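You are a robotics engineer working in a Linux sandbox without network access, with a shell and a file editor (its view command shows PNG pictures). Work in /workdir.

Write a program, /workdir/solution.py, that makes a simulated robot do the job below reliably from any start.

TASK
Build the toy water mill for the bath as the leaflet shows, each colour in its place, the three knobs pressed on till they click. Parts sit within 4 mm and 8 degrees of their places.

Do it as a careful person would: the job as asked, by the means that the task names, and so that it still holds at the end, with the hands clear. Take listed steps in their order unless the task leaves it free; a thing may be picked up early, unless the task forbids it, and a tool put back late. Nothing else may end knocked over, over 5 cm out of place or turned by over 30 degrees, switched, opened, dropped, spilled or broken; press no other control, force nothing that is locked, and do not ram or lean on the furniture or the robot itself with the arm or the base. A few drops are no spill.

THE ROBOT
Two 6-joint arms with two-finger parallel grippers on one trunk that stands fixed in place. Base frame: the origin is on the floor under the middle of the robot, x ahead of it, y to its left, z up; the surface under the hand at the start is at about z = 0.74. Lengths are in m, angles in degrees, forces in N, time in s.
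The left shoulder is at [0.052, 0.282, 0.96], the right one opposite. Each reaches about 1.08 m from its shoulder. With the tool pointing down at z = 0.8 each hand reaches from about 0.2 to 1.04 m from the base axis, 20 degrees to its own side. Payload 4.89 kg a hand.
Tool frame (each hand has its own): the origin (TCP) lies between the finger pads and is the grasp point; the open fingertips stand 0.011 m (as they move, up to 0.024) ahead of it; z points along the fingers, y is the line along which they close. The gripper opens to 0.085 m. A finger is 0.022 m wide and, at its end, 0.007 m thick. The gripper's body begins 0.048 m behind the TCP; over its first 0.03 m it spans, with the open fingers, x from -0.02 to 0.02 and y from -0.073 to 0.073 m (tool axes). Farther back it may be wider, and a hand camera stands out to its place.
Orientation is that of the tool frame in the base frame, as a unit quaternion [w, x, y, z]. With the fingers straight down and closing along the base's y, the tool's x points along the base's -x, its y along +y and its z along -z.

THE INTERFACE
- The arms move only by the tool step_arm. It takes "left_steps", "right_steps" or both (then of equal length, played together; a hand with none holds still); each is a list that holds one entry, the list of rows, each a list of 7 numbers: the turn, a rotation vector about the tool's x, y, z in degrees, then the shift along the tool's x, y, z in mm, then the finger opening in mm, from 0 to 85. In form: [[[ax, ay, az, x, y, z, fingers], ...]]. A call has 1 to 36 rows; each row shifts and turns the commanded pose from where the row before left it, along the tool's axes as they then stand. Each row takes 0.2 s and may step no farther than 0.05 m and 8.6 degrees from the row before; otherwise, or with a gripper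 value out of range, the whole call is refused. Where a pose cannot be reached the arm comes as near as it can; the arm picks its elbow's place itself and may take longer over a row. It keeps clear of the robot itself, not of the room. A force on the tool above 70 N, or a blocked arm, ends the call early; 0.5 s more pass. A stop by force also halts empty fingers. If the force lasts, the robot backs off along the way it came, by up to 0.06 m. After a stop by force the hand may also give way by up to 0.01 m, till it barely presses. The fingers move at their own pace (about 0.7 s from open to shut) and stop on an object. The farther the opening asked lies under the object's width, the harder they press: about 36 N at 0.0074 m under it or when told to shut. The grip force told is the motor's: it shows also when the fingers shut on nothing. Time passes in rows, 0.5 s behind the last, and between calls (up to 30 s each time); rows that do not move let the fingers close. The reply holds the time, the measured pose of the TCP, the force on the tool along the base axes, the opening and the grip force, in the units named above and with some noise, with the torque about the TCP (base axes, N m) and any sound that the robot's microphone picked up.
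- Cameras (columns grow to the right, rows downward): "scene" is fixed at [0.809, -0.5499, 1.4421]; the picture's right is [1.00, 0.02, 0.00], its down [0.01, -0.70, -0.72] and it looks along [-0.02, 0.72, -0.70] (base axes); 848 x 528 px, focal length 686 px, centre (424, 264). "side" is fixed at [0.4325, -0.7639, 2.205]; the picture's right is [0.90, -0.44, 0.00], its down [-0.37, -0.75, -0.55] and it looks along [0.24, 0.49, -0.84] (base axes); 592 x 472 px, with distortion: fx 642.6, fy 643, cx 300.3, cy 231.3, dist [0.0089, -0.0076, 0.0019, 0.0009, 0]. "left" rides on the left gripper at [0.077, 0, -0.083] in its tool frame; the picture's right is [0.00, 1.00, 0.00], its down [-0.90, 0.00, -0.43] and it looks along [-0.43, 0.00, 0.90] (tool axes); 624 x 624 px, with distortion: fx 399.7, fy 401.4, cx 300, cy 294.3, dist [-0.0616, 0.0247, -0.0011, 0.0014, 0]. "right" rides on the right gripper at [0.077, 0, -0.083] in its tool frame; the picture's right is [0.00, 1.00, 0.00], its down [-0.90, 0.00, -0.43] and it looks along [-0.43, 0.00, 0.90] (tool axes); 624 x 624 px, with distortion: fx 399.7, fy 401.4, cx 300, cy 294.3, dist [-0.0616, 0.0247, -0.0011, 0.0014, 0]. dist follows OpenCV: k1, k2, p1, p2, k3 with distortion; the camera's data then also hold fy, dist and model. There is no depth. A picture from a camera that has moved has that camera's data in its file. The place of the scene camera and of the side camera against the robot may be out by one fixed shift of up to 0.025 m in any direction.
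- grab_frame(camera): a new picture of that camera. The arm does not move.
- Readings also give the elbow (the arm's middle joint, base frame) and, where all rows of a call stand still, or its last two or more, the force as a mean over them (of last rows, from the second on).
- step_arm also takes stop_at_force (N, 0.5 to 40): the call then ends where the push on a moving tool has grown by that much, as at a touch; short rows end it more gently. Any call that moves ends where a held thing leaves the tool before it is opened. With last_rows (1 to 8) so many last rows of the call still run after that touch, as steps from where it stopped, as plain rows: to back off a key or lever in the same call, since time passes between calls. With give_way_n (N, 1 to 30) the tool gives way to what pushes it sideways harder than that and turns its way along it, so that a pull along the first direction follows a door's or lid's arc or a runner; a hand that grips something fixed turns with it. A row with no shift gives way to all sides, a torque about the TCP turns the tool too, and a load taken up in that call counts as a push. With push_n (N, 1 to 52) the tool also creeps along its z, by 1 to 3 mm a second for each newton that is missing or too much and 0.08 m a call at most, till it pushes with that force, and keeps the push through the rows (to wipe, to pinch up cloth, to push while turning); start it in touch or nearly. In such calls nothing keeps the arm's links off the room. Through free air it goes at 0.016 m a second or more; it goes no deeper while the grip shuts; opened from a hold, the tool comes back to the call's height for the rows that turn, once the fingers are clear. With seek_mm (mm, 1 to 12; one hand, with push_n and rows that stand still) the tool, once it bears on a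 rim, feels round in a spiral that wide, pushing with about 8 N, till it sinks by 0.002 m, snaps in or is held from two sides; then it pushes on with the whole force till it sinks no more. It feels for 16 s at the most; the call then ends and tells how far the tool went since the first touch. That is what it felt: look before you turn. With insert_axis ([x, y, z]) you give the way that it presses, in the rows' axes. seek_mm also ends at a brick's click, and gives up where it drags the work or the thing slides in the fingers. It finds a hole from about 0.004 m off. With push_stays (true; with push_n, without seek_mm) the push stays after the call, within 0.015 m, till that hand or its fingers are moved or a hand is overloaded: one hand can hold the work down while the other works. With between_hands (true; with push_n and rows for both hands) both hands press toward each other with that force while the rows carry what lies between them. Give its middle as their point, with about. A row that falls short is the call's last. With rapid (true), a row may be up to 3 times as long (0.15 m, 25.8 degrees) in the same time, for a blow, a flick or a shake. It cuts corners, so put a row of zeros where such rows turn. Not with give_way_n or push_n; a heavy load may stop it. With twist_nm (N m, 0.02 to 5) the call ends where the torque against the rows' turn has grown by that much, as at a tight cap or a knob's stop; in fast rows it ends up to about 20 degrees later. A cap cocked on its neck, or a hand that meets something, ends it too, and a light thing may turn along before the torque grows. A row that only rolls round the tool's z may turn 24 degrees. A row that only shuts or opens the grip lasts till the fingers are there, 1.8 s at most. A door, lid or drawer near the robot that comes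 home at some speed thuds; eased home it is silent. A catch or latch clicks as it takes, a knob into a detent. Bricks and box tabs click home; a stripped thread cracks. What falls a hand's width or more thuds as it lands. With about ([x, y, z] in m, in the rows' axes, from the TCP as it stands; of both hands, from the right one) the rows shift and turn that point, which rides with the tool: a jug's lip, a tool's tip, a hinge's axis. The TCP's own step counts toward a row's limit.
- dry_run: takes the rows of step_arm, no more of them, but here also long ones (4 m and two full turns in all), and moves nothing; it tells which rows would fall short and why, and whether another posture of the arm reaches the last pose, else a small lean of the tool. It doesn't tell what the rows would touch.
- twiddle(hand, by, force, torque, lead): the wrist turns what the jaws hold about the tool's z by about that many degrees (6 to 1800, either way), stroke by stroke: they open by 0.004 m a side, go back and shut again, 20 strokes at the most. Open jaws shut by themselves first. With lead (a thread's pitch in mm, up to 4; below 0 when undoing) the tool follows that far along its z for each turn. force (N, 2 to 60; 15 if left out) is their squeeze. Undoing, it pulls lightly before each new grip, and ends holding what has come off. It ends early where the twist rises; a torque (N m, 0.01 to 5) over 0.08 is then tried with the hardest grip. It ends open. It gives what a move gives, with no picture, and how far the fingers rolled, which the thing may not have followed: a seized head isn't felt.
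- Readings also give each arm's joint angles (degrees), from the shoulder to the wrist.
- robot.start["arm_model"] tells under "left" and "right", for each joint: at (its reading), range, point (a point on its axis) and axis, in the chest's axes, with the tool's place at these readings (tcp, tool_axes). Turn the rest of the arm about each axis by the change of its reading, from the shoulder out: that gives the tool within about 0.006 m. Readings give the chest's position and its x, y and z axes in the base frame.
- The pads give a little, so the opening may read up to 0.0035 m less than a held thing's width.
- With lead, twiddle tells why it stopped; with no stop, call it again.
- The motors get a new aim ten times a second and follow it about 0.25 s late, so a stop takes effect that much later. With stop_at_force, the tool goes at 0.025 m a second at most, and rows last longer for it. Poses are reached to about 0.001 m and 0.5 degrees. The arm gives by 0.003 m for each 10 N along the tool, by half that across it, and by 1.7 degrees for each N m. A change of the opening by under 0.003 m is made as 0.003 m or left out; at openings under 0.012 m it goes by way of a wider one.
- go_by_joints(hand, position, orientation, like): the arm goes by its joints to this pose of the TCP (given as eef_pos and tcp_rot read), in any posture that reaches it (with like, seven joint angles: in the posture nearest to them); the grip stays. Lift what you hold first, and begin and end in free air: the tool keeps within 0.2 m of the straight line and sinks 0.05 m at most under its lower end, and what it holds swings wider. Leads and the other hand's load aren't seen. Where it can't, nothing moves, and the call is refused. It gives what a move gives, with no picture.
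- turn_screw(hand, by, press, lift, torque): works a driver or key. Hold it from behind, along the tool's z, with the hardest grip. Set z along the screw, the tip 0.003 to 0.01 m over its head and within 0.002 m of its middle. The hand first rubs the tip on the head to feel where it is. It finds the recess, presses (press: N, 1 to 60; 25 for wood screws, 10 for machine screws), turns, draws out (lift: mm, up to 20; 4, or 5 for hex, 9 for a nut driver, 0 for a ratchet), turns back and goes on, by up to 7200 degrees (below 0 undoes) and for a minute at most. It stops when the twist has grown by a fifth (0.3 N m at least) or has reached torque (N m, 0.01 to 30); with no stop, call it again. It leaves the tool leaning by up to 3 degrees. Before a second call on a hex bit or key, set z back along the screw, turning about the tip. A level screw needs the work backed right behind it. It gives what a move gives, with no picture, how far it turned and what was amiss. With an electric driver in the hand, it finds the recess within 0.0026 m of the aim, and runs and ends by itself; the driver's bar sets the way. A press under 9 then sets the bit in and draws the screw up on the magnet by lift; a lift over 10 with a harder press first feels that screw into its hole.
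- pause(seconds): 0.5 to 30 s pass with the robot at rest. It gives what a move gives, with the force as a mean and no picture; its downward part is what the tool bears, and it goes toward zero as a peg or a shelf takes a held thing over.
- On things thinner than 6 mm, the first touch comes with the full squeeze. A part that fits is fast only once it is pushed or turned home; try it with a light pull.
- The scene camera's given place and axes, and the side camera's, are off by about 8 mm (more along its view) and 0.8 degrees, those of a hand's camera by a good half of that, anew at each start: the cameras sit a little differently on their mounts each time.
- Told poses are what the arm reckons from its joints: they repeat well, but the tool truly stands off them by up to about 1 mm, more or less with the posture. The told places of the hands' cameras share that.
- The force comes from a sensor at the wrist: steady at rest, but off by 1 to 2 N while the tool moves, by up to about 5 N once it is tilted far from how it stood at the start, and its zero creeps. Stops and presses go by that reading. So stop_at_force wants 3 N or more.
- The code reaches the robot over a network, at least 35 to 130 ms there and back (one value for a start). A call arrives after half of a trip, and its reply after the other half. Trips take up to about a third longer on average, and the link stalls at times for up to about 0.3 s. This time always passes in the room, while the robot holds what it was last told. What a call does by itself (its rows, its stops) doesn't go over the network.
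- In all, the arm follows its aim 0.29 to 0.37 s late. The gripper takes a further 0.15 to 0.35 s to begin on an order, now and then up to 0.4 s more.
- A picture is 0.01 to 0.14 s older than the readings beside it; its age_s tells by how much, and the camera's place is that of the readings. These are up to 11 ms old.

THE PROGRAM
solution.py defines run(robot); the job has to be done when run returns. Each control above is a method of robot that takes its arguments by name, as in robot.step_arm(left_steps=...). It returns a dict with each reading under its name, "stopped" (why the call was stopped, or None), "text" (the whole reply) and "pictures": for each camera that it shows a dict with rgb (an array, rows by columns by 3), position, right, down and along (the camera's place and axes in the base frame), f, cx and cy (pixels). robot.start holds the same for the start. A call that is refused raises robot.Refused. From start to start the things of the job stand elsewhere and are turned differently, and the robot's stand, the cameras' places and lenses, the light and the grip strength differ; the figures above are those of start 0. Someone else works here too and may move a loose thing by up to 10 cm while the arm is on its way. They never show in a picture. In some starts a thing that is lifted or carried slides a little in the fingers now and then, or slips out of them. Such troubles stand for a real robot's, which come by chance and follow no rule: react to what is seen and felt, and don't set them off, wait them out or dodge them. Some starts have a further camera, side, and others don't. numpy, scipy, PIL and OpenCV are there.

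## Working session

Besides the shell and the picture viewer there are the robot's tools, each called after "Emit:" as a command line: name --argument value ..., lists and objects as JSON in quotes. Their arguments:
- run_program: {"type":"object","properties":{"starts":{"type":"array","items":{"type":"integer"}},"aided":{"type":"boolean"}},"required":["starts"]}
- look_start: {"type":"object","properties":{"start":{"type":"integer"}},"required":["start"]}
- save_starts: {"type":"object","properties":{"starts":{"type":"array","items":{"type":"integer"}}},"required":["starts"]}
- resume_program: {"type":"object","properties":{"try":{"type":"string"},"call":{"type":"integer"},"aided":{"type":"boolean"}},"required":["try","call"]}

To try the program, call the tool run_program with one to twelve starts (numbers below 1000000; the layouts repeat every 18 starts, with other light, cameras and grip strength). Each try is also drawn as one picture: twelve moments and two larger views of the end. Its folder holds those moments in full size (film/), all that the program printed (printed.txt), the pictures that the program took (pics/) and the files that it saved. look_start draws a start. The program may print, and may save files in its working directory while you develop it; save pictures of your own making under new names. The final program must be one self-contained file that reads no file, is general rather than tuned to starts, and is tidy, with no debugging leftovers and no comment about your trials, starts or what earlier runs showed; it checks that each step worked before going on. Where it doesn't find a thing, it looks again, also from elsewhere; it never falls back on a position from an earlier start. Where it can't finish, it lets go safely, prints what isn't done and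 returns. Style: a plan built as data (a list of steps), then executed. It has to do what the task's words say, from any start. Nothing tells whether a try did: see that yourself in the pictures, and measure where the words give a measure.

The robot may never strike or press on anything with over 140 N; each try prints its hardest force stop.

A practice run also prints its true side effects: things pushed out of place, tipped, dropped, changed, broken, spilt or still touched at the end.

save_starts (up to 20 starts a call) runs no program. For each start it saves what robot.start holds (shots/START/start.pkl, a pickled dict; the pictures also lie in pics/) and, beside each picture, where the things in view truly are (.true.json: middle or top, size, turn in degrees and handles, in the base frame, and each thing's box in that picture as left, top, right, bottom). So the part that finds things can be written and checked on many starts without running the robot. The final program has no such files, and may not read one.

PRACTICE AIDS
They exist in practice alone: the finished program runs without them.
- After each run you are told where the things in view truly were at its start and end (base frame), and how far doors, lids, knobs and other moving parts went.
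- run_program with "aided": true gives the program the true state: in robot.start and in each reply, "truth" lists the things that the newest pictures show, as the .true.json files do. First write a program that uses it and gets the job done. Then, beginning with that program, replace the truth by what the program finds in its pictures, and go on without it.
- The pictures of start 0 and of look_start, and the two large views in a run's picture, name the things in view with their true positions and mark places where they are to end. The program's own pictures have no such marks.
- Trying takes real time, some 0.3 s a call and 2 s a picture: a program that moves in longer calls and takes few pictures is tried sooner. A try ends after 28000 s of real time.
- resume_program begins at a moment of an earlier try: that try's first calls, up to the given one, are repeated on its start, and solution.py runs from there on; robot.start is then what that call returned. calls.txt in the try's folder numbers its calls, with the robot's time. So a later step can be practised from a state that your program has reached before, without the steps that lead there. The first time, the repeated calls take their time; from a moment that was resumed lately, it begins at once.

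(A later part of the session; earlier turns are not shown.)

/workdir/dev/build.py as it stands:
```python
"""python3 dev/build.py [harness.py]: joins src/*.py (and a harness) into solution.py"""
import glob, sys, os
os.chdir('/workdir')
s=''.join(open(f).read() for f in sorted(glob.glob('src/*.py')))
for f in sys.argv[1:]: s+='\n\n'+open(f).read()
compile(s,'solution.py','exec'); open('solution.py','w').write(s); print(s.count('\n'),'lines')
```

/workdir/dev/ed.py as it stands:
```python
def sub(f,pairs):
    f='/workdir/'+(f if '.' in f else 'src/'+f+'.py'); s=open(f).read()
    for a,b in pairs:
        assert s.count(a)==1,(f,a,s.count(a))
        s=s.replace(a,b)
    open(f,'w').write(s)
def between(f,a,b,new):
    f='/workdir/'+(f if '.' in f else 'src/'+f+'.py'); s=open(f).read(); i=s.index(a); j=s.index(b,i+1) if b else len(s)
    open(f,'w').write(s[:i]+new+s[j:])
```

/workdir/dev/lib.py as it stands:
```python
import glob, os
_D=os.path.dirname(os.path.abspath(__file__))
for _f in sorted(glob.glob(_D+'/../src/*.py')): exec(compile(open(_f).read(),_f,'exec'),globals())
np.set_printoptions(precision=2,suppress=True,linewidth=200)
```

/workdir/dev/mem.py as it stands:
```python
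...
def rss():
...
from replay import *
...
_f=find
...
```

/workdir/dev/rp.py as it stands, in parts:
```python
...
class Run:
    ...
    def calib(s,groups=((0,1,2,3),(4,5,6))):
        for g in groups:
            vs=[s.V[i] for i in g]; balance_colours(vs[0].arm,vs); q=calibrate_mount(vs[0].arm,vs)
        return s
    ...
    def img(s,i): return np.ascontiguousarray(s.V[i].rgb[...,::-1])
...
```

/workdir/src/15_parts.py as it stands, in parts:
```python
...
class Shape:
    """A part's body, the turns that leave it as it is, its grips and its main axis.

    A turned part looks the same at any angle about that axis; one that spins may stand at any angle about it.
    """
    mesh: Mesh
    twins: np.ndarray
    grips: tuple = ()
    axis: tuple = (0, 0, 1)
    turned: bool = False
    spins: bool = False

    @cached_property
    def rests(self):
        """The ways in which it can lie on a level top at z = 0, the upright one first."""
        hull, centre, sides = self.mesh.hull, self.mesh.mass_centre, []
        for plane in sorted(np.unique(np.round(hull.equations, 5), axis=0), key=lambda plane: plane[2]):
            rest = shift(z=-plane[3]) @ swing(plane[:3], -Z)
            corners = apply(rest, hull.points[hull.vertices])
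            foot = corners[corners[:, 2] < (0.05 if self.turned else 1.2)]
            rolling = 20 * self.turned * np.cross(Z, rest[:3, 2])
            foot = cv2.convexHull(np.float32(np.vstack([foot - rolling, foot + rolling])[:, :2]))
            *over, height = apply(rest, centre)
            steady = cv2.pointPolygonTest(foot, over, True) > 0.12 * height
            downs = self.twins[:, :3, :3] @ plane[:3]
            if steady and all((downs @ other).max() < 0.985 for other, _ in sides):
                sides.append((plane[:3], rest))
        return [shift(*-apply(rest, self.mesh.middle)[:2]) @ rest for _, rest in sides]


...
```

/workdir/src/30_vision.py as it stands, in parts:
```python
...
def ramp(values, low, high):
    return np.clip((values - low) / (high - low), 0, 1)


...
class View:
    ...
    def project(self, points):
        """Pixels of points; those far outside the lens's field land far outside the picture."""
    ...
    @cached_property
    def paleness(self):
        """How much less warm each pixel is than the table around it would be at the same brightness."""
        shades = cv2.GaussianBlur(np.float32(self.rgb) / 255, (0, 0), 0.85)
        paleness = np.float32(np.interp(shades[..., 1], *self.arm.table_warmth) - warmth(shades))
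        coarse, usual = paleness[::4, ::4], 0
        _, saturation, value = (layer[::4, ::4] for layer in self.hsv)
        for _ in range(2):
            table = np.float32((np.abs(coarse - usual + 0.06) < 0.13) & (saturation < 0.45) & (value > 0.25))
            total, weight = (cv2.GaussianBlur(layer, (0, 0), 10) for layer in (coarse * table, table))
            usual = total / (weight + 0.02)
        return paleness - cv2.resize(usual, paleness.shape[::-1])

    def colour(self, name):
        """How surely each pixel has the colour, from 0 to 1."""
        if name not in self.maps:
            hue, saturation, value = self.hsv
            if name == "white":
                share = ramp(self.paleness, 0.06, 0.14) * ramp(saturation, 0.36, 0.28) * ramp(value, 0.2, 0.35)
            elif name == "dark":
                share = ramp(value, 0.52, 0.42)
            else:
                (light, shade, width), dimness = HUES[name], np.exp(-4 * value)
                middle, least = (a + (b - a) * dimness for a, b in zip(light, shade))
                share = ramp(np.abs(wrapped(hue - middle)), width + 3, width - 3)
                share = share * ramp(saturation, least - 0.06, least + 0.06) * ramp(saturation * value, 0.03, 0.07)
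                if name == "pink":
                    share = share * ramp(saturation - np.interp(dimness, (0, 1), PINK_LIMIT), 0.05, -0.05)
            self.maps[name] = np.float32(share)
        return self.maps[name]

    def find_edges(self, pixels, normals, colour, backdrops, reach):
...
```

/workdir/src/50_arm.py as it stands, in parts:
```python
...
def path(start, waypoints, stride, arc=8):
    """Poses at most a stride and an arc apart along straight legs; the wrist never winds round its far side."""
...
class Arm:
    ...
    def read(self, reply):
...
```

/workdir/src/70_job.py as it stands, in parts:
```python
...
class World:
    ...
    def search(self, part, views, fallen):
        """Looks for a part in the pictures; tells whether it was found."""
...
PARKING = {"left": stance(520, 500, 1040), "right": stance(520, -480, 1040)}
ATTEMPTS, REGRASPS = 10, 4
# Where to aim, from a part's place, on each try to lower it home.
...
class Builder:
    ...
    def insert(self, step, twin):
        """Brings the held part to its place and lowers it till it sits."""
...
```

```bash
cd /workdir/dev; cat mem.py; cat replay.py; cat h_log.py; cat h_drop.py
```

```text
import resource
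def rss():
print('start',rss())
from replay import *
print('imported',rss())
_f=find
def find2(part,*a,**k):
    t=time.time(); r=_f(part,*a,**k); print(part.kind,rss(),'%.1f'%(time.time()-t)); return r
import lib; lib.find=find2
_p=Builder.perform
def perf(self,step): print('perform',step.name,rss()); _p(self,step)
Builder.perform=perf
_c=Builder.calibrate
def cal(self,v): print('cal',rss()); r=_c(self,v); print('cal',rss()); return r
Builder.calibrate=cal
replay('019_start50')
print(rss())
# replays a logged run's replies to the present program (stops where the calls diverge)
from rp import *
class End(BaseException): pass
class Fake:
    class Refused(Exception): pass
    def __init__(s,name):
        s.dir='/workdir/runs/'+name; s.start,s.log=pickle.load(open(s.dir+'/log.pkl','rb')); s.i=0; s.pic=-1
    def next(s,kind,key):
        if s.i>=len(s.log): raise End('end')
        k,args,r=s.log[s.i]
        if k!=kind or not key(args): raise End('diverged at %d'%s.i)
        s.i+=1; return r
    def step_arm(s,**k): return s.next('step',lambda a:set(a)==set(k))
    def grab_frame(s,camera):
        r=s.next('grab',lambda a:a['camera']==camera); p=dict(r['pictures'][camera]); p['rgb']=cv2.imdecode(p['rgb'],1); s.pic+=1
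        return {'pictures':{camera:p},'text':''}
def replay(name):
    f=Fake(name); replay.robot=f; b=replay.builder=Builder(f)
    try: b.build(); print(name,'finished',f.i,len(f.log),flush=True)
    except End as e: print(name,e,len(f.log),flush=True)
# development harness: logs everything to out.txt / log.pkl
import pickle, sys, time, traceback, builtins
np.set_printoptions(precision=2, suppress=True, linewidth=250)
_OUT = open('out.txt', 'w', buffering=1); _LOG = []; _S = dict(calls=0, truth=None, b=None, t=0, seen={})
def _p(*a): builtins.print(*a, file=_OUT)
def print(*a): builtins.print(*a); _p('PRINT', *a)
_NAMES={'water mill base':'base','long mill bridge':'long bridge','short mill bridge':'short bridge','mill spinner':'spinner','mill sieve':'sieve','toy buoy':'buoy'}
def _kind(t): return _NAMES.get(t['name']) or t['name'].replace(' mill','').replace(' paddle','')
def _true(kind, mid):
    th=[t for t in (_S['truth'] or []) if _kind(t)==kind]
    if not th: return ''
    t=min(th,key=lambda t:norm(np.array(t['centre'])*1000-mid)); return 'true-est %s tilt %s yaw %s'%(np.array(t['centre'])*1000-mid,t['tilt'],t['yaw'])
class _Robot:
    def __init__(s, r): s.r=r; s.start=r.start; s.Refused=r.Refused
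    def step_arm(s, **k):
        r=s.r.step_arm(**k); _S['calls']+=1; side='left' if 'left_steps' in k else 'right'; _S['t']=r['time_s']
        _LOG.append(('step',k,{a:b for a,b in r.items() if a not in ('pictures','truth')}))
        extra=[l for l in r['text'].split('\n') if not l.startswith(('time_s','left_','right_','chest','truth')) and 'joints allow' not in l]
        _p('  #%d t%.0f %s n%d %s'%(_S['calls'],r['time_s'],side[0],len(k[side+'_steps'][0]),k.get('stop_at_force','')),np.array(r[side+'_eef_pos'])*1000,'F',r.get(side+'_mean force') or r[side+'_wrist_force'],'w %.1f'%(1000*r[side+'_grip_width']),' '.join(extra)[:230].replace("the force on the tool changed by as much as was asked; the commanded pose now lies on the row's line, as far along as the tool got",'TOUCH'))
        return r
    def grab_frame(s, **k):
        r=s.r.grab_frame(**k); _S['calls']+=1; _S['truth']=r.get('truth')
        if isinstance(_S['truth'],dict): _S['truth']=_S['truth'].get('things')
        _LOG.append(('grab',k,{'pictures':{c:{a:(b if a!='rgb' else cv2.imencode('.png',b)[1]) for a,b in p.items()} for c,p in r['pictures'].items()},'truth':_S['truth']}))
        _p('  #%d LOOK'%_S['calls'],k['camera'],'pic',sum(l[0]=='grab' for l in _LOG)-1,*[l for l in r['text'].split('\n') if 'heard' in l])
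        b=_S['b']
        for t in _S['truth'] or []:
            kd=_kind(t); ps=[p for p in b.world.known if p.kind==kd]
            if ps and not (b.hold and b.hold.part.kind==kd):
                d=min(norm(p.middle-np.array(t['centre'])*1000) for p in ps)
                if d>6 and _S['seen'].get(kd)!=round(d/5): _S['seen'][kd]=round(d/5); _p('    OFF',kd,'%.0f'%d,t['centre'],t['tilt'],t['yaw'])
        return r
_fh=Builder.follow_held
def _follow_held(self,view):
    p0=view.carried.pose; _depth[0]+=1; _fh(self,view); _depth[0]-=1; c=view.carried; d=step_between(p0,c.pose); d[:3]=c.middle-apply(p0,c.mesh.middle)
    f=_fit(c,c.pose,[view],self.world.known,STEADY,(2.5,)); _p('    SLID' if norm(d[:3])>2 or norm(d[3:])>2 else '    held',c.kind,'%d/%d'%(f.count,f.expected),'d',d,_true(c.kind,c.middle))
Builder.follow_held=_follow_held
_fit=fit_part; _depth=[0]
def fit_part(part,pose,views,others,freedom,*a):
    f=_fit(part,pose,views,others,freedom,*a)
    if not _depth[0]:
        mid=apply(f.pose,part.mesh.middle); d=step_between(pose,f.pose); d[:3]=mid-apply(pose,part.mesh.middle)
        _p('    fit',part.kind,'v%d'%len(views),'%d/%d'%(f.count,f.expected),'cov %.2f'%coverage(part,f.pose,views,others),'at',mid.round(1),'d',d,_true(part.kind,mid))
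    return f
_find=find
def find(part,views,*a):
    t=time.time(); _depth[0]+=1; f=_find(part,views,*a); _depth[0]-=1
    _p('    find',part.kind,f and ('%d/%d'%(f.count,f.expected),apply(f.pose,part.mesh.middle).round(1),f.pose[2,:3],_true(part.kind,apply(f.pose,part.mesh.middle))),'%.1fs'%(time.time()-t)); return f
_sip=World.seen_in_place
def _seen(self,step,views):
    _depth[0]+=1; r=_sip(self,step,views); _depth[0]-=1; p=self.built[step.name]; f=_fit(p,p.pose,views,self.known,STEADY,(2.5,)); pl=self.place_of(step)
    _p('    check',step.name,r,'v%d %d/%d cov %.2f'%(len(views),f.count,f.expected,coverage(p,p.pose,views,self.known)),'off',p.middle-apply(pl,p.mesh.middle),_true(p.kind,p.middle)); return r
World.seen_in_place=_seen
def _wrap(name,show=lambda *a,**k:''):
    f=getattr(Builder,name)
    def g(self,*a,**k):
        _S['b']=self; _p(name.upper(),show(*a,**k),'real %.0f'%(time.time()-_S['t0'])); return f(self,*a,**k)
    setattr(Builder,name,g)
_perf=Builder.perform
def _perform(self,step):
    if not self.hold:
        w=self.world
        _ST[_S['calls']]=dict(arms=[(a.mount,a.gain,a.table_warmth,a.aim,a.opening) for a in self.arms],loose=[(p.kind,p.pose) for p in w.loose],built={n:(p.kind,p.pose) for n,p in w.built.items()},leaflet=w.leaflet.pose,clicked=set(self.clicked),start={k:v for k,v in self.arms[0].robot.start.items() if k not in ('pictures','truth')})
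        pickle.dump(_ST,open('states.pkl','wb')); pickle.dump((self.arms[0].robot.start,_LOG),open('log.pkl','wb'))
    return _perf(self,step)
_ST={}; Builder.perform=_perform
def _lean(T): return '%.0f/%.0f'%(np.degrees(np.arcsin(-T[2,0])),wrapped(heading(T[:,1])-90))
_wrap('perform',lambda s:'%s call %d'%(s.name,_S['calls'])); _wrap('take',lambda p,c:'%s %s cost %.1f w %.0f bite %s %s>%s'%(p.kind,c.arm.side,c.cost,c.grasp.grip.width,c.grasp.bite,_lean(p.pose@c.start_twin@c.grasp.tool),_lean(c.stop.release@c.end_twin@c.grasp.tool)))
for _n in 'make_way shove insert press release survey put_down inspect track_down'.split(): _wrap(_n)
_move=Arm.move
def _mv(self,w,*a,**k):
    ok=_move(self,w,*a,**k); _OUT.seek(_OUT.tell()-1); _p(' g-p',step_between(self.pose,w[-1])[:3].round(1)); return ok
Arm.move=_mv
_run=run
def run(robot):
    _S['t0']=time.time()
    try:
        if 'arm_model' not in robot.start or robot.start['time_s']>1:
            d,c=open('/workdir/dev/resume.txt').read().split(); st=pickle.load(open('/workdir/runs/%s/states.pkl'%d,'rb'))[int(c)]; _S['calls']=int(c)
            r=_Robot(robot); r.start={**st['start'],**{k:v for k,v in robot.start.items() if k!='arm_model'}}; _init=Builder.__init__; _sv=Builder.survey
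            def init(self,robot):
                _init(self,robot); self.calibrated=set(self.arms); w=self.world; self.clicked=st['clicked']
                for a,(a.mount,a.gain,a.table_warmth,a.aim,a.opening) in zip(self.arms,st['arms']): pass
                w.loose=[Part(*e) for e in st['loose']]; w.built={n:Part(*e) for n,e in st['built'].items()}; w.base=w.built['base']; w.leaflet.pose=st['leaflet']
            def sv(self): Builder.survey=_sv
            Builder.__init__=init; Builder.survey=sv; _run(r)
        else: _run(_Robot(robot))
    except Exception: _p(traceback.format_exc()); builtins.print(traceback.format_exc()[-700:])
    pickle.dump((robot.start,_LOG),open('log.pkl','wb')); builtins.print('real %.0f'%(time.time()-_S['t0']))
# development harness: lets go of carried things at random, to practise the recovery (goes after h_log.py)
_RNG=np.random.default_rng(); _D=dict(hold=None,left=None,n=0); _P_DROP=0.3; _MAX_DROPS=10; _ONLY={'red knob':0.6,'white knob':0.5,'short bridge':0.5,'long bridge':0.5,'sieve':0.3,'large funnel':0.3}
_sa=_Robot.step_arm
def _step(s,**k):
    b=_S['b']; h=b and b.hold
    if h is not _D['hold']:
        p=_P_DROP if _ONLY is None else _ONLY.get(h.part.kind,0) if h else 0
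        _D['hold']=h; _D['left']=int(_RNG.uniform(4,40)) if h and _RNG.random()<p and _D['n']<_MAX_DROPS and _D.get('kinds',[]).count(h.part.kind)<(3 if 'white' in h.part.kind else 2) else None
    key=[a for a in k if a.endswith('_steps')][0]; rows=k[key][0]
    if h and _D['left'] is not None and key.startswith(h.arm.side) and len(rows)>1:
        if _D['left']>=len(rows): _D['left']-=len(rows)
        else:
            i=_D['left']; _D['left']=None; _D['n']+=1; w=rows[-1][6]; wide=min(85.,w+24)
            rows=[r[:6]+[wide if j>=i else w] for j,r in enumerate(rows[:i+3])]; _D['kinds']=_D.get('kinds',[])+[h.part.kind]
            _p('FORCED DROP',h.part.kind,'row',i)
            r=_sa(s,**{key:[rows]}); s.r.pause(seconds=1.5); _S['calls']+=1
            z=apply(h.pose,h.part.mesh.middle); _p('   at',np.array(r[h.arm.side+'_eef_pos'])*1000)
            r=dict(_sa(s,**{key:[[[0.]*6+[w]]]})); r['stopped']='forced'; return r
    return _sa(s,**k)
_Robot.step_arm=_step
```

```bash
cd /workdir/dev; python3 - <<'E'
import sys; sys.path.insert(0,'/workdir/dev')
from ed import *
sub('30_vision',[("""            self.maps[name] = np.float32(share)
        return self.maps[name]
""","""            self.maps[name] = np.uint8(255 * share + 0.5)
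        return self.maps[name] * np.float32(1 / 255)
"""),("""    @cached_property
    def paleness(self):""","""    def paleness(self):"""),("ramp(self.paleness, 0.06","ramp(self.paleness(), 0.06")])
sub('70_job',[("ATTEMPTS, REGRASPS = 10, 4","ATTEMPTS, REGRASPS = 12, 4")])
E
time timeout 560 python3 mem.py 2>&1 | tail -45
```

```text
start 10/10 MB
imported 84/84 MB
cal 151/153 MB
cal 237/237 MB
base 265/271 MB 1.5
long bridge 245/307 MB 0.9
short bridge 262/307 MB 0.6
purple pillar 282/324 MB 0.9
orange pillar 245/325 MB 1.0
orange pillar 245/328 MB 0.9
green pillar 272/328 MB 1.0
green pillar 320/333 MB 1.0
red wheel 322/333 MB 0.8
yellow wheel 322/333 MB 0.8
pink wheel 324/333 MB 0.8
large funnel 327/333 MB 0.8
small funnel 327/333 MB 0.8
buoy 327/333 MB 0.8
spinner 327/333 MB 0.8
sieve 327/333 MB 0.7
red knob 327/333 MB 0.7
white knob 327/333 MB 0.8
white knob 327/333 MB 0.7
perform red wheel 271/333 MB
perform yellow wheel 288/336 MB
perform buoy 288/336 MB
perform left orange pillar 288/356 MB
Trouble: the left hand was stopped on its way
019_start50 diverged at 65 322
288/361 MB
real	0m29.812s
user	0m46.206s
sys	0m0.465s
```

```bash
cd /workdir; sed -i "s/_ONLY={.*}$/_ONLY={'red knob':0.9,'white knob':0.8,'large funnel':0.4,'small funnel':0.4}/" dev/h_drop.py; head -2 dev/h_drop.py; python3 dev/build.py dev/h_log.py dev/h_drop.py
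```

```text
# development harness: lets go of carried things at random, to practise the recovery (goes after h_log.py)
_RNG=np.random.default_rng(); _D=dict(hold=None,left=None,n=0); _P_DROP=0.3; _MAX_DROPS=10; _ONLY={'red knob':0.9,'white knob':0.8,'large funnel':0.4,'small funnel':0.4}
2248 lines
```

Emit:
run_program --starts '[23,26,27,30,32]' --aided true

```text
start 23: the program ran to its end; ended at 1340 s after 555 calls; force stops 0; side effects: none; picture: runs/021_start23/film.png
truly, at the start (base frame, m): water mill base middle [0.908, 0.146, 0.768], turned -81.0 degrees; orange mill pillar middle [0.855, 0.343, 0.789], turned -129.0 degrees; green mill pillar middle [0.941, -0.062, 0.786], turned -78.0 degrees; orange mill pillar middle [0.988, 0.33, 0.789], turned -123.0 degrees; green mill pillar middle [0.831, -0.054, 0.786], turned -95.0 degrees; purple mill pillar middle [0.985, 0.418, 0.794], turned -122.0 degrees; red paddle wheel middle [0.893, 0.479, 0.766], turned -89.0 degrees; yellow paddle wheel middle [0.694, 0.32, 0.766], turned -76.0 degrees; pink paddle wheel middle [0.928, -0.168, 0.766], turned -95.0 degrees; long mill bridge middle [0.685, 0.146, 0.765], turned -91.0 degrees; short mill bridge middle [0.694, -0.105, 0.744], turned -102.0 degrees; mill spinner middle [0.775, -0.035, 0.747], turned -90.0 degrees; small mill funnel middle [0.842, -0.136, 0.758], turned -91.0 degrees; large mill funnel middle [0.779, 0.361, 0.762], turned -79.0 degrees; mill sieve middle [0.641, 0.434, 0.753], turned -97.0 degrees; toy buoy middle [0.744, 0.037, 0.763], turned -91.0 degrees
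truly, at the end (base frame, m): water mill base middle [0.907, 0.148, 0.768], turned -81.0 degrees; orange mill pillar middle [0.892, 0.247, 0.803], turned 172.0 degrees; green mill pillar middle [0.907, 0.148, 0.882], turned -113.0 degrees; orange mill pillar middle [0.907, 0.148, 0.803], turned 168.0 degrees; green mill pillar middle [0.892, 0.247, 0.882], turned -128.0 degrees; purple mill pillar middle [0.923, 0.049, 0.808], turned -169.0 degrees; red paddle wheel middle [0.899, 0.198, 0.788], turned -81.0 degrees; yellow paddle wheel middle [0.915, 0.099, 0.788], turned -81.0 degrees; pink paddle wheel middle [0.9, 0.197, 0.87], turned -81.0 degrees; long mill bridge middle [0.908, 0.148, 0.853], turned -81.0 degrees; short mill bridge middle [0.9, 0.198, 0.914], turned -81.0 degrees; mill spinner middle [0.923, 0.048, 0.843], turned -81.0 degrees; small mill funnel middle [0.915, 0.098, 0.846], turned -101.0 degrees; large mill funnel middle [0.899, 0.198, 0.932], turned -142.0 degrees; mill sieve middle [0.899, 0.199, 0.957], turned -119.0 degrees; toy buoy middle [0.878, 0.054, 0.778], turned -82.0 degrees
Trouble: the buoy isn't between the fingers
Trouble: the red knob slipped out of the fingers
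Trouble: the red knob slipped out of the fingers
Trouble: the white knob slipped out of the fingers
Trouble: the white knob isn't between the fingers
Trouble: the white knob isn't between the fingers
The water mill is built.
real 1453

start 26: the program ran to its end; ended at 1049 s after 436 calls; force stops 0; side effects: none; picture: runs/021_start26/film.png
truly, at the start (base frame, m): water mill base middle [0.911, 0.152, 0.768], turned -81.0 degrees; orange mill pillar middle [0.834, 0.375, 0.789], turned -83.0 degrees; green mill pillar middle [0.974, -0.058, 0.786], turned -68.0 degrees; orange mill pillar middle [1.026, 0.28, 0.789], turned -75.0 degrees; green mill pillar middle [0.855, -0.052, 0.786], turned -113.0 degrees; purple mill pillar middle [0.944, 0.431, 0.794], turned -84.0 degrees; red paddle wheel middle [0.82, 0.473, 0.766], turned -115.0 degrees; yellow paddle wheel middle [0.646, 0.367, 0.766], turned -87.0 degrees; pink paddle wheel middle [0.92, -0.139, 0.766], turned -121.0 degrees; long mill bridge middle [0.675, 0.178, 0.765], turned -96.0 degrees; short mill bridge middle [0.673, -0.078, 0.744], turned -98.0 degrees; mill spinner middle [0.774, -0.061, 0.747], turned -105.0 degrees; small mill funnel middle [0.76, -0.137, 0.758], turned -87.0 degrees; large mill funnel middle [0.766, 0.316, 0.762], turned -85.0 degrees; mill sieve middle [0.695, 0.459, 0.753], turned -63.0 degrees; toy buoy middle [0.779, 0.065, 0.763], turned -66.0 degrees
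truly, at the end (base frame, m): water mill base middle [0.911, 0.151, 0.768], turned -82.0 degrees; orange mill pillar middle [0.911, 0.152, 0.803], turned -157.0 degrees; green mill pillar middle [0.911, 0.151, 0.882], turned -43.0 degrees; orange mill pillar middle [0.896, 0.25, 0.803], turned -100.0 degrees; green mill pillar middle [0.897, 0.25, 0.882], turned -155.0 degrees; purple mill pillar middle [0.926, 0.052, 0.808], turned -133.0 degrees; red paddle wheel middle [0.903, 0.2, 0.788], turned -81.0 degrees; yellow paddle wheel middle [0.917, 0.102, 0.788], turned -81.0 degrees; pink paddle wheel middle [0.905, 0.201, 0.87], turned -82.0 degrees; long mill bridge middle [0.912, 0.151, 0.853], turned -82.0 degrees; short mill bridge middle [0.904, 0.201, 0.914], turned -82.0 degrees; mill spinner middle [0.926, 0.052, 0.843], turned -82.0 degrees; small mill funnel middle [0.92, 0.101, 0.846], turned -107.0 degrees; large mill funnel middle [0.903, 0.201, 0.932], turned -141.0 degrees; mill sieve middle [0.902, 0.201, 0.957], turned -81.0 degrees; toy buoy middle [0.881, 0.057, 0.778], turned -94.0 degrees
Trouble: the red knob slipped out of the fingers
Trouble: the white knob slipped out of the fingers
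Trouble: the white knob slipped out of the fingers
The water mill is built.
real 1202

start 27: the program ran to its end; ended at 885 s after 380 calls; force stops 0; side effects: none; picture: runs/021_start27/film.png
truly, at the start (base frame, m): water mill base middle [0.896, 0.136, 0.768], turned -90.0 degrees; orange mill pillar middle [0.854, 0.32, 0.789], turned -120.0 degrees; green mill pillar middle [0.904, -0.036, 0.786], turned -109.0 degrees; orange mill pillar middle [0.926, 0.379, 0.789], turned -54.0 degrees; green mill pillar middle [0.849, -0.04, 0.786], turned -102.0 degrees; purple mill pillar middle [1.014, 0.329, 0.794], turned -106.0 degrees; red paddle wheel middle [0.838, 0.442, 0.766], turned -70.0 degrees; yellow paddle wheel middle [0.678, 0.353, 0.766], turned -96.0 degrees; pink paddle wheel middle [0.895, -0.127, 0.766], turned -76.0 degrees; long mill bridge middle [0.667, 0.175, 0.765], turned -98.0 degrees; short mill bridge middle [0.687, -0.118, 0.744], turned -74.0 degrees; mill spinner middle [0.783, -0.034, 0.747], turned -82.0 degrees; small mill funnel middle [0.799, -0.107, 0.758], turned -101.0 degrees; large mill funnel middle [0.768, 0.326, 0.762], turned -101.0 degrees; mill sieve middle [0.758, 0.477, 0.753], turned -92.0 degrees; toy buoy middle [0.769, 0.035, 0.763], turned -104.0 degrees
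truly, at the end (base frame, m): water mill base middle [0.896, 0.137, 0.768], turned -90.0 degrees; orange mill pillar middle [0.895, 0.237, 0.803], turned -68.0 degrees; green mill pillar middle [0.895, 0.237, 0.882], turned -167.0 degrees; orange mill pillar middle [0.896, 0.137, 0.803], turned -126.0 degrees; green mill pillar middle [0.896, 0.137, 0.882], turned 179.0 degrees; purple mill pillar middle [0.897, 0.037, 0.808], turned -165.0 degrees; red paddle wheel middle [0.895, 0.187, 0.788], turned -90.0 degrees; yellow paddle wheel middle [0.897, 0.086, 0.788], turned -90.0 degrees; pink paddle wheel middle [0.897, 0.186, 0.87], turned -90.0 degrees; long mill bridge middle [0.897, 0.136, 0.853], turned -90.0 degrees; short mill bridge middle [0.896, 0.187, 0.914], turned -89.0 degrees; mill spinner middle [0.897, 0.036, 0.843], turned -90.0 degrees; small mill funnel middle [0.897, 0.087, 0.846], turned -154.0 degrees; large mill funnel middle [0.895, 0.188, 0.932], turned -156.0 degrees; mill sieve middle [0.895, 0.188, 0.957], turned -123.0 degrees; toy buoy middle [0.852, 0.048, 0.778], turned -27.0 degrees
Trouble: the red knob slipped out of the fingers
The water mill is built.
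real 1037

start 30: the program ran to its end; ended at 1200 s after 480 calls; force stops 0; side effects: none; picture: runs/021_start30/film.png
truly, at the start (base frame, m): water mill base middle [0.905, 0.145, 0.768], turned -88.0 degrees; orange mill pillar middle [0.838, 0.361, 0.789], turned -89.0 degrees; green mill pillar middle [0.906, -0.046, 0.786], turned -70.0 degrees; orange mill pillar middle [0.889, 0.342, 0.789], turned -116.0 degrees; green mill pillar middle [0.954, -0.056, 0.786], turned -78.0 degrees; purple mill pillar middle [0.928, 0.384, 0.794], turned -91.0 degrees; red paddle wheel middle [0.783, 0.445, 0.766], turned -85.0 degrees; yellow paddle wheel middle [0.69, 0.341, 0.766], turned -106.0 degrees; pink paddle wheel middle [0.969, -0.142, 0.766], turned -62.0 degrees; long mill bridge middle [0.669, 0.159, 0.765], turned -88.0 degrees; short mill bridge middle [0.758, -0.155, 0.744], turned -90.0 degrees; mill spinner middle [0.771, 0.025, 0.747], turned -55.0 degrees; small mill funnel middle [0.869, -0.14, 0.758], turned -104.0 degrees; large mill funnel middle [0.773, 0.33, 0.762], turned -95.0 degrees; mill sieve middle [0.689, 0.473, 0.753], turned -91.0 degrees; toy buoy middle [0.845, -0.047, 0.763], turned -119.0 degrees
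truly, at the end (base frame, m): water mill base middle [0.905, 0.145, 0.768], turned -88.0 degrees; orange mill pillar middle [0.905, 0.146, 0.803], turned -156.0 degrees; green mill pillar middle [0.901, 0.245, 0.882], turned -6.0 degrees; orange mill pillar middle [0.901, 0.245, 0.803], turned 176.0 degrees; green mill pillar middle [0.905, 0.146, 0.882], turned -101.0 degrees; purple mill pillar middle [0.909, 0.046, 0.808], turned -161.0 degrees; red paddle wheel middle [0.903, 0.195, 0.788], turned -88.0 degrees; yellow paddle wheel middle [0.907, 0.095, 0.788], turned -88.0 degrees; pink paddle wheel middle [0.903, 0.196, 0.87], turned -88.0 degrees; long mill bridge middle [0.905, 0.145, 0.853], turned -87.0 degrees; short mill bridge middle [0.903, 0.196, 0.914], turned -88.0 degrees; mill spinner middle [0.91, 0.045, 0.843], turned 2.0 degrees; small mill funnel middle [0.908, 0.095, 0.846], turned -128.0 degrees; large mill funnel middle [0.903, 0.195, 0.932], turned -154.0 degrees; mill sieve middle [0.903, 0.195, 0.957], turned -126.0 degrees; toy buoy middle [0.864, 0.055, 0.778], turned -73.0 degrees
Trouble: the pink wheel isn't where it was
Trouble: the white knob slipped out of the fingers
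Trouble: the white knob couldn't be grasped as it lay
Trouble: the white knob slipped out of the fingers
The water mill is built.
real 1304

start 32: the program ran to its end; ended at 1780 s after 693 calls; force stops 0; side effects: wm funnel on the floor; picture: runs/021_start32/film.png
truly, at the start (base frame, m): water mill base middle [0.872, 0.157, 0.768], turned -90.0 degrees; orange mill pillar middle [0.869, 0.376, 0.789], turned -81.0 degrees; green mill pillar middle [0.905, -0.063, 0.786], turned -104.0 degrees; orange mill pillar middle [0.902, 0.328, 0.789], turned -70.0 degrees; green mill pillar middle [0.843, -0.048, 0.786], turned -109.0 degrees; purple mill pillar middle [0.924, 0.424, 0.794], turned -123.0 degrees; red paddle wheel middle [0.845, 0.474, 0.766], turned -99.0 degrees; yellow paddle wheel middle [0.675, 0.342, 0.766], turned -102.0 degrees; pink paddle wheel middle [0.845, -0.177, 0.766], turned -98.0 degrees; long mill bridge middle [0.67, 0.148, 0.765], turned -80.0 degrees; short mill bridge middle [0.652, -0.067, 0.744], turned -88.0 degrees; mill spinner middle [0.763, -0.032, 0.747], turned -87.0 degrees; small mill funnel middle [0.76, -0.11, 0.758], turned -100.0 degrees; large mill funnel middle [0.761, 0.344, 0.762], turned -95.0 degrees; mill sieve middle [0.709, 0.465, 0.753], turned -85.0 degrees; toy buoy middle [0.749, 0.051, 0.763], turned -89.0 degrees
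truly, at the end (base frame, m): water mill base middle [0.872, 0.157, 0.768], turned -90.0 degrees; orange mill pillar middle [0.872, 0.158, 0.803], turned -166.0 degrees; green mill pillar middle [0.872, 0.158, 0.882], turned -138.0 degrees; orange mill pillar middle [0.872, 0.257, 0.803], turned -1.0 degrees; green mill pillar middle [0.873, 0.257, 0.882], turned -50.0 degrees; purple mill pillar middle [0.872, 0.057, 0.808], turned -165.0 degrees; red paddle wheel middle [0.871, 0.207, 0.788], turned -90.0 degrees; yellow paddle wheel middle [0.872, 0.108, 0.788], turned -90.0 degrees; pink paddle wheel middle [0.873, 0.207, 0.87], turned -90.0 degrees; long mill bridge middle [0.872, 0.157, 0.853], turned -90.0 degrees; short mill bridge middle [0.873, 0.207, 0.914], turned -91.0 degrees; mill spinner middle [0.872, 0.057, 0.843], turned -91.0 degrees; small mill funnel middle [0.873, 0.107, 0.846], turned -135.0 degrees; large mill funnel middle [0.749, 0.883, 0.021], turned 133.0 degrees; mill sieve middle [0.709, 0.465, 0.753], turned -85.0 degrees; toy buoy middle [0.827, 0.069, 0.778], turned -80.0 degrees
Trouble: the white knob isn't between the fingers
Trouble: the large funnel slipped out of the fingers
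Trouble: the large funnel couldn't be grasped as it lay
Trouble: the large funnel couldn't be grasped as it lay
Trouble: no large funnel is found
Trouble: the large funnel couldn't be grasped as it lay
Trouble: the large funnel couldn't be grasped as it lay
Trouble: no large funnel is found
Trouble: no large funnel is found
Trouble: no large funnel is found
Trouble: no large funnel is found
Trouble: the large funnel couldn't be grasped as it lay
Trouble: no large funnel is found
Not done: large funnel, sieve
real 1763
```

```bash
cd /workdir; for s in 23 26 27 30 32; do echo == $s; grep -n -E "PRINT|FORCED|SHOVE|   at \[" runs/021_start$s/out.txt | cut -c1-140; done
```

```text
== 23
113:PRINT Trouble: the buoy isn't between the fingers
612:FORCED DROP red knob row 6
614:   at [768.6 269.1 790.3]
616:PRINT Trouble: the red knob slipped out of the fingers
692:FORCED DROP red knob row 6
694:   at [772.4 254.8 790.4]
696:PRINT Trouble: the red knob slipped out of the fingers
1097:FORCED DROP white knob row 2
1099:   at [814.9 159.9 891.3]
1101:PRINT Trouble: the white knob slipped out of the fingers
1275:PRINT Trouble: the white knob isn't between the fingers
1349:PRINT Trouble: the white knob isn't between the fingers
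1729:PRINT The water mill is built.
== 26
508:FORCED DROP red knob row 6
510:   at [769.7 224.7 792.6]
512:PRINT Trouble: the red knob slipped out of the fingers
939:FORCED DROP white knob row 0
941:   at [893.2 250.5 955.6]
1025:FORCED DROP white knob row 7
1027:   at [776.9 111.7 788.5]
1029:PRINT Trouble: the white knob slipped out of the fingers
1124:FORCED DROP white knob row 14
1126:   at [909.8 151.9 975.8]
1128:PRINT Trouble: the white knob slipped out of the fingers
1412:PRINT The water mill is built.
== 27
506:FORCED DROP red knob row 8
508:   at [748.6 160.8 789.8]
510:PRINT Trouble: the red knob slipped out of the fingers
591:FORCED DROP red knob row 3
593:   at [674.3  58.1 772.8]
1310:PRINT The water mill is built.
== 30
348:PRINT Trouble: the pink wheel isn't where it was
888:FORCED DROP white knob row 2
890:   at [802.8 210.7 879.2]
892:PRINT Trouble: the white knob slipped out of the fingers
959:SHOVE  real 752
966:PRINT Trouble: the white knob couldn't be grasped as it lay
1047:FORCED DROP white knob row 8
1049:   at [731.5 -22.6 766.2]
1065:FORCED DROP white knob row 9
1067:   at [731.4 -22.7 791.5]
1069:PRINT Trouble: the white knob slipped out of the fingers
1553:PRINT The water mill is built.
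== 32
802:PRINT Trouble: the white knob isn't between the fingers
1024:FORCED DROP white knob row 8
1026:   at [868.4 158.6 944.9]
1090:FORCED DROP large funnel row 10
1092:   at [851.  233.6 999.9]
1094:PRINT Trouble: the large funnel slipped out of the fingers
1157:SHOVE  real 933
1158:PRINT Trouble: the large funnel couldn't be grasped as it lay
1221:SHOVE  real 1029
1222:PRINT Trouble: the large funnel couldn't be grasped as it lay
1283:PRINT Trouble: no large funnel is found
1323:SHOVE  real 1165
1324:PRINT Trouble: the large funnel couldn't be grasped as it lay
1388:SHOVE  real 1269
1389:PRINT Trouble: the large funnel couldn't be grasped as it lay
1450:PRINT Trouble: no large funnel is found
1511:PRINT Trouble: no large funnel is found
1572:PRINT Trouble: no large funnel is found
1633:PRINT Trouble: no large funnel is found
1696:SHOVE  real 1666
1697:PRINT Trouble: the large funnel couldn't be grasped as it lay
1758:PRINT Trouble: no large funnel is found
1760:PRINT Not done: large funnel, sieve
```

View /workdir/runs/021_start32/film.png

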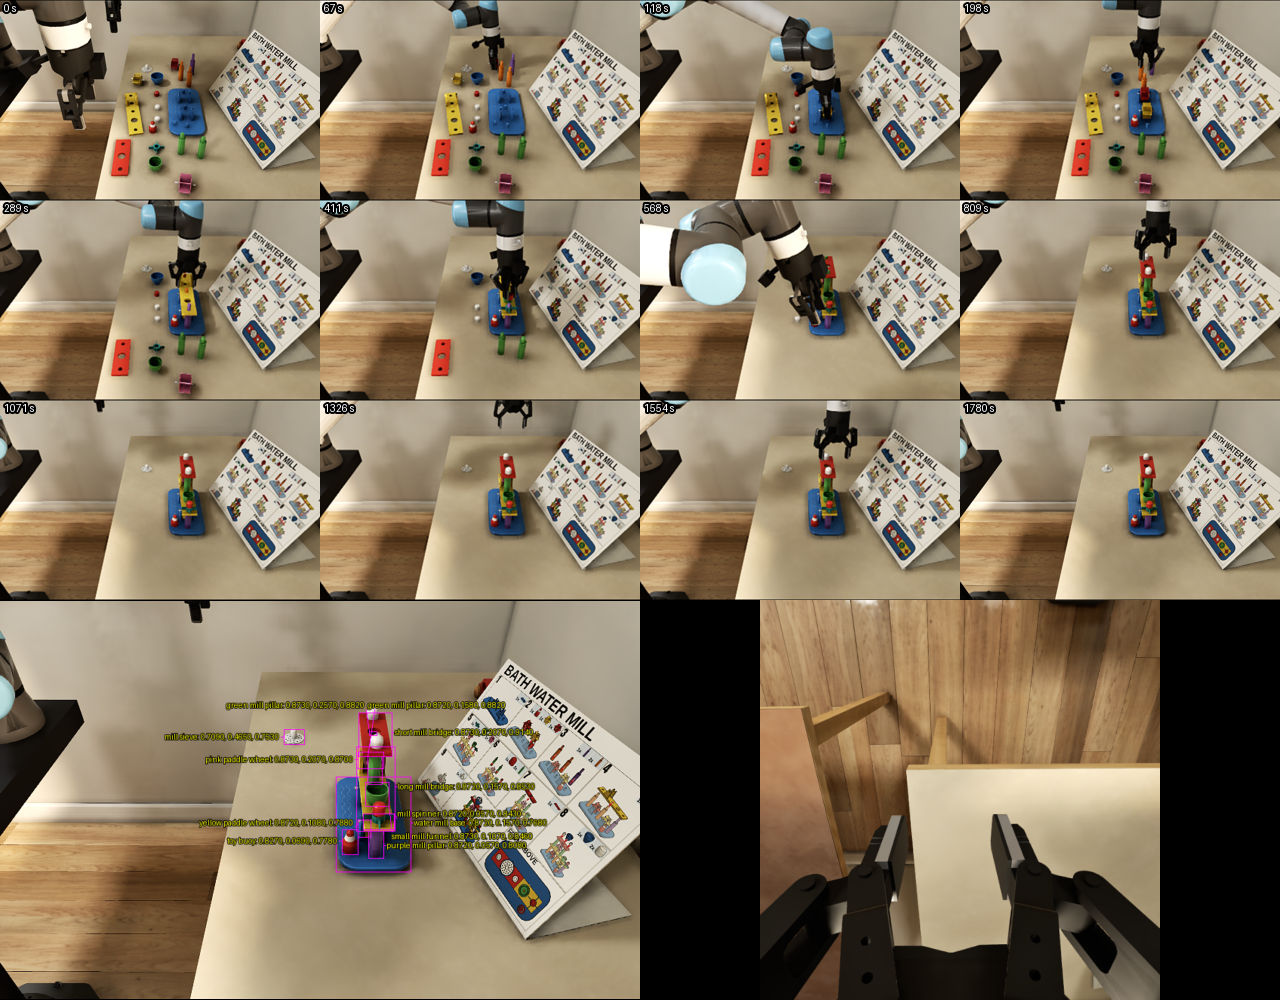

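```bash
cd /workdir; sed -n '106,113p' runs/021_start23/out.txt | cut -c1-200; echo; sed -n '794,802p' runs/021_start32/out.txt | cut -c1-200;  grep -n -E "find (white|large)" runs/021_start32/out.txt | cut -c1-150; echo; sed -n '1100,1360p' runs/021_start23/out.txt | grep -E "find|TAKE|PRINT|v1 .*knob|knob v1|RELEASE|held white" | cut -c1-170
```

```text
  #48 t126 l n11  [741.3  37.  877. ] F [0.84, -0.06, 0.24] w 39.7  g-p [ 0.5  0.2 -0.1]
  #49 LOOK left pic 17
    fit buoy v1 64/67 cov 0.85 at [744.1  36.6 763.6] d [0.1  0.03 0.06 0.   0.02 1.68] true-est [-0.07  0.38 -0.56] tilt 0 yaw -91.0
  #50 t132 l n6 6 [741.7  37.5 768. ] F [0.69, -0.28, 0.86] w 39.7  g-p [ 0.2 -0.4 -0.2]
  #51 LOOK left pic 18
    OFF buoy 56 [0.799, 0.024, 0.763] 0 -91.0
    fit buoy v1 4/90 cov 0.16 at [744.9  38.1 763.6] d [ 0.8   1.47  0.07 -0.    0.   -0.03] true-est [ 54.13 -14.09  -0.57] tilt 0 yaw -91.0
PRINT Trouble: the buoy isn't between the fingers

PERFORM left white knob call 239 real 605
TAKE white knob left cost 1.4 w 22 bite 7 7/-11>7/-0 real 606
  #240 t539 l n18  [761.2 170.8 878.2] F [-0.54, -0.16, 0.14] w 34.0  g-p [-0.  -0.1  0.6]
  #241 LOOK left pic 78
    fit white knob v1 47/48 cov 0.99 at [763.6 170.2 750.4] d [ 0.23 -0.05 -0.01 -0.   -0.   -3.07] 
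  #242 t545 l n7 6 [761.6 171.1 767.1] F [-0.6, -0.05, 0.07] w 34.0  g-p [-0.2 -0.3  0. ]
  #243 LOOK left pic 79
    fit white knob v1 0/60 cov 0.00 at [763.6 170.2 750.4] d [0. 0. 0. 0. 0. 0.] 
PRINT Trouble: the white knob isn't between the fingers
30:    find large funnel ('126/127', array([760.7, 344.4, 761.9]), array([ 0., -0.,  1.]), 'true-est [ 0.29 -0.38  0.07] tilt 0 yaw -95.0') 2.2s
36:    find white knob ('138/147', array([764. , 101.9, 750.2]), array([-0., -0.,  1.]), '') 0.8s
37:    find white knob ('125/130', array([763.4, 170.3, 750. ]), array([ 0., -0.,  1.]), '') 0.8s
839:    find white knob ('96/104', array([742.1, 226.9, 750.3]), array([0., 0., 1.]), '') 8.2s
849:    find white knob ('110/132', array([742.8, 227.4, 750.6]), array([ 0., -0.,  1.]), '') 4.9s
1130:    find large funnel None 6.1s
1153:    find large funnel ('53/97', array([1078.2,   19.7,  766.8]), array([-0.39,  0.44,  0.81]), 'true-est [-329.18  863.26 -745.83] tilt 63 yaw 13
1194:    find large funnel None 5.7s
1217:    find large funnel ('45/87', array([1079. ,    7.3,  766.3]), array([0.16, 0.35, 0.92]), 'true-est [-330.03  875.73 -745.3 ] tilt 63 yaw 133.0
1258:    find large funnel None 6.6s
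1281:    find large funnel None 10.6s
1319:    find large funnel ('41/90', array([1082.1,  -47.3,  777.1]), array([0.06, 0.61, 0.79]), 'true-est [-333.07  930.31 -756.06] tilt 63 yaw 133.0
1361:    find large funnel None 5.7s
1384:    find large funnel ('89/154', array([1069.1,   15.4,  775.3]), array([0.28, 0.52, 0.8 ]), 'true-est [-320.14  867.63 -754.3 ] tilt 63 yaw 133.
1425:    find large funnel None 6.6s
1448:    find large funnel None 10.4s
1486:    find large funnel None 6.7s
1509:    find large funnel None 10.7s
1547:    find large funnel None 5.8s
1570:    find large funnel None 10.1s
1608:    find large funnel None 5.4s
1631:    find large funnel None 10.6s
1669:    find large funnel None 6.4s
1692:    find large funnel ('43/82', array([1075.6,   12.5,  769.7]), array([-0.39,  0.14,  0.91]), 'true-est [-326.57  870.5  -748.72] tilt 63 yaw 13
1733:    find large funnel None 7.3s
1756:    find large funnel None 11.4s

PRINT Trouble: the white knob slipped out of the fingers
    find white knob ('98/130', array([821.6,  82.7, 750.5]), array([ 0.73,  0.67, -0.14]), '') 6.6s
    find white knob ('115/130', array([821.3,  82.9, 750.7]), array([ 0.99,  0.16, -0.  ]), '') 5.3s
TAKE white knob left cost 1.4 w 22 bite 7 7/-6>7/-6 real 1028
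    fit white knob v1 43/47 cov 0.91 at [746.8 168.2 750.4] d [ 0.46 -0.06  0.01 -0.    0.   -2.45] 
    fit white knob v1 44/60 cov 0.86 at [747.3 168.1 750.5] d [ 0.44 -0.16  0.12 -0.    0.    0.02] 
    held white knob 18/18 d [-0.22  0.02 -0.07  0.01  0.08  0.01] 
    fit red knob v1 0/1 cov 0.00 at [923.8  49.1 861. ] d [-0.01 -0.01  0.   -0.    0.   -0.  ] 
    held white knob 18/18 d [-0.06  0.02  0.11  0.01  0.09  0.01] 
    fit red knob v1 0/0 cov 0.00 at [924.  49. 861.] d [0. 0. 0. 0. 0. 0.] 
RELEASE  real 1061
    fit red knob v1 9/10 cov 0.75 at [923.9  49.1 861. ] d [-0.09 -0.07  0.    0.    0.    0.  ] 
    fit white knob v1 52/52 cov 0.81 at [891.9 247.7 930.1] d [-0.02 -0.16  0.04 -0.    0.   -0.08] 
    fit red knob v1 7/9 cov 0.73 at [923.6  49.  861. ] d [-0.31 -0.12 -0.01 -0.    0.   -0.01] 
    fit white knob v1 28/28 cov 0.81 at [891.7 247.6 928.4] d [ 0.2  -0.1   0.06 -0.   -0.   -0.04] 
TAKE white knob left cost 16.2 w 22 bite 2.5 22/39>-33/23 real 1104
    fit white knob v1 39/53 cov 0.90 at [821.2  83.  750.7] d [-0.08  0.04  0.02  0.   -0.   -1.23] 
    fit white knob v1 13/59 cov 0.38 at [822.1  83.6 750.9] d [ 0.93  0.64  0.19  0.   -0.   -0.02] 
PRINT Trouble: the white knob isn't between the fingers
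    find white knob ('117/135', array([820.9,  83. , 750.6]), array([0.99, 0.16, 0.  ]), '') 7.0s
    find white knob ('116/126', array([821.1,  83.2, 750.8]), array([0.99, 0.16, 0.  ]), '') 4.8s
TAKE white knob left cost 15.9 w 22 bite 2.5 22/37>-33/23 real 1187
    fit white knob v1 48/52 cov 0.90 at [821.2  83.  750.7] d [ 0.05 -0.19  0.02  0.   -0.    0.41] 
    fit white knob v1 15/58 cov 0.40 at [821.7  83.5 750.8] d [ 0.52  0.51  0.17  0.   -0.   -0.32] 
PRINT Trouble: the white knob isn't between the fingers
```

```bash
cd /workdir/dev; grep -n -B2 -E "knob v1 (13/59|15/58)" ../runs/021_start23/out.txt | grep LOOK; sed -n '1349,1460p' ../runs/021_start23/out.txt | grep -E "find|TAKE|PRINT|white knob v1|RELEASE|held white|LOOK" | cut -c1-140 | tail -22; cat > t1.py <<'E'
from rp import *
import re
R=Run('021_start23').calib()
L=open(R.dir+'/out.txt').read().split('\n')
pics=[int(re.search(r'pic (\d+)',L[i-1]).group(1)) for i,l in enumerate(L) if re.search(r'knob v1 (13/59|15/58)',l)]
ims=[]
for i in pics:
    v=R.V[i]; c=v.project(np.array([821,83,751.])).astype(int)
    for im in (R.img(i),cv2.cvtColor(np.uint8(255*v.colour('white')),cv2.COLOR_GRAY2BGR)):
        im=cv2.copyMakeBorder(im,80,80,80,80,0)
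        ims.append(cv2.resize(im[c[1]+10:c[1]+150,c[0]+10:c[0]+150],(350,350),interpolation=cv2.INTER_CUBIC))
cv2.imwrite('/workdir/view/a.png',np.hstack(ims))
E
python3 t1.py
```

```text
1273-  #431 LOOK left pic 142
1347-  #459 LOOK left pic 154
  #473 LOOK right pic 160
  #475 LOOK right pic 161
    find white knob ('90/125', array([821.6,  82.3, 750.4]), array([ 0.99,  0.16, -0.  ]), '') 6.5s
  #478 LOOK left pic 162
  #480 LOOK left pic 163
  #483 LOOK left pic 164
    find white knob ('117/129', array([821.1,  83. , 750.8]), array([ 0.99,  0.16, -0.  ]), '') 4.7s
TAKE white knob left cost 15.9 w 22 bite 2.5 22/38>-33/23 real 1270
  #485 LOOK left pic 165
    fit white knob v1 47/58 cov 0.92 at [821.2  82.9 750.7] d [ 0.1  -0.05  0.02  0.   -0.   -0.  ] 
  #487 LOOK left pic 166
    fit white knob v1 19/58 cov 0.38 at [821.9  83.4 750.9] d [ 0.67  0.47  0.22  0.   -0.    0.07] 
  #491 LOOK left pic 167
    held white knob 20/35 d [ 0.33  0.15 -0.03  0.   -0.03 -0.  ] 
RELEASE  real 1300
TAKE white knob left cost 1.5 w 22 bite 7 7/-21>7/-21 real 1304
  #497 LOOK left pic 168
    fit white knob v1 43/43 cov 0.88 at [739.5  23.9 750.4] d [ 4.46 -1.1   0.02  0.    0.   -1.88] 
  #499 LOOK left pic 169
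    fit white knob v1 51/60 cov 0.84 at [739.6  23.7 750.5] d [ 0.18 -0.24  0.1  -0.    0.    0.06] 
  #503 LOOK left pic 170
    held white knob 13/13 d [-0.19  0.07 -0.1   0.03  0.05 -0.01] 
```

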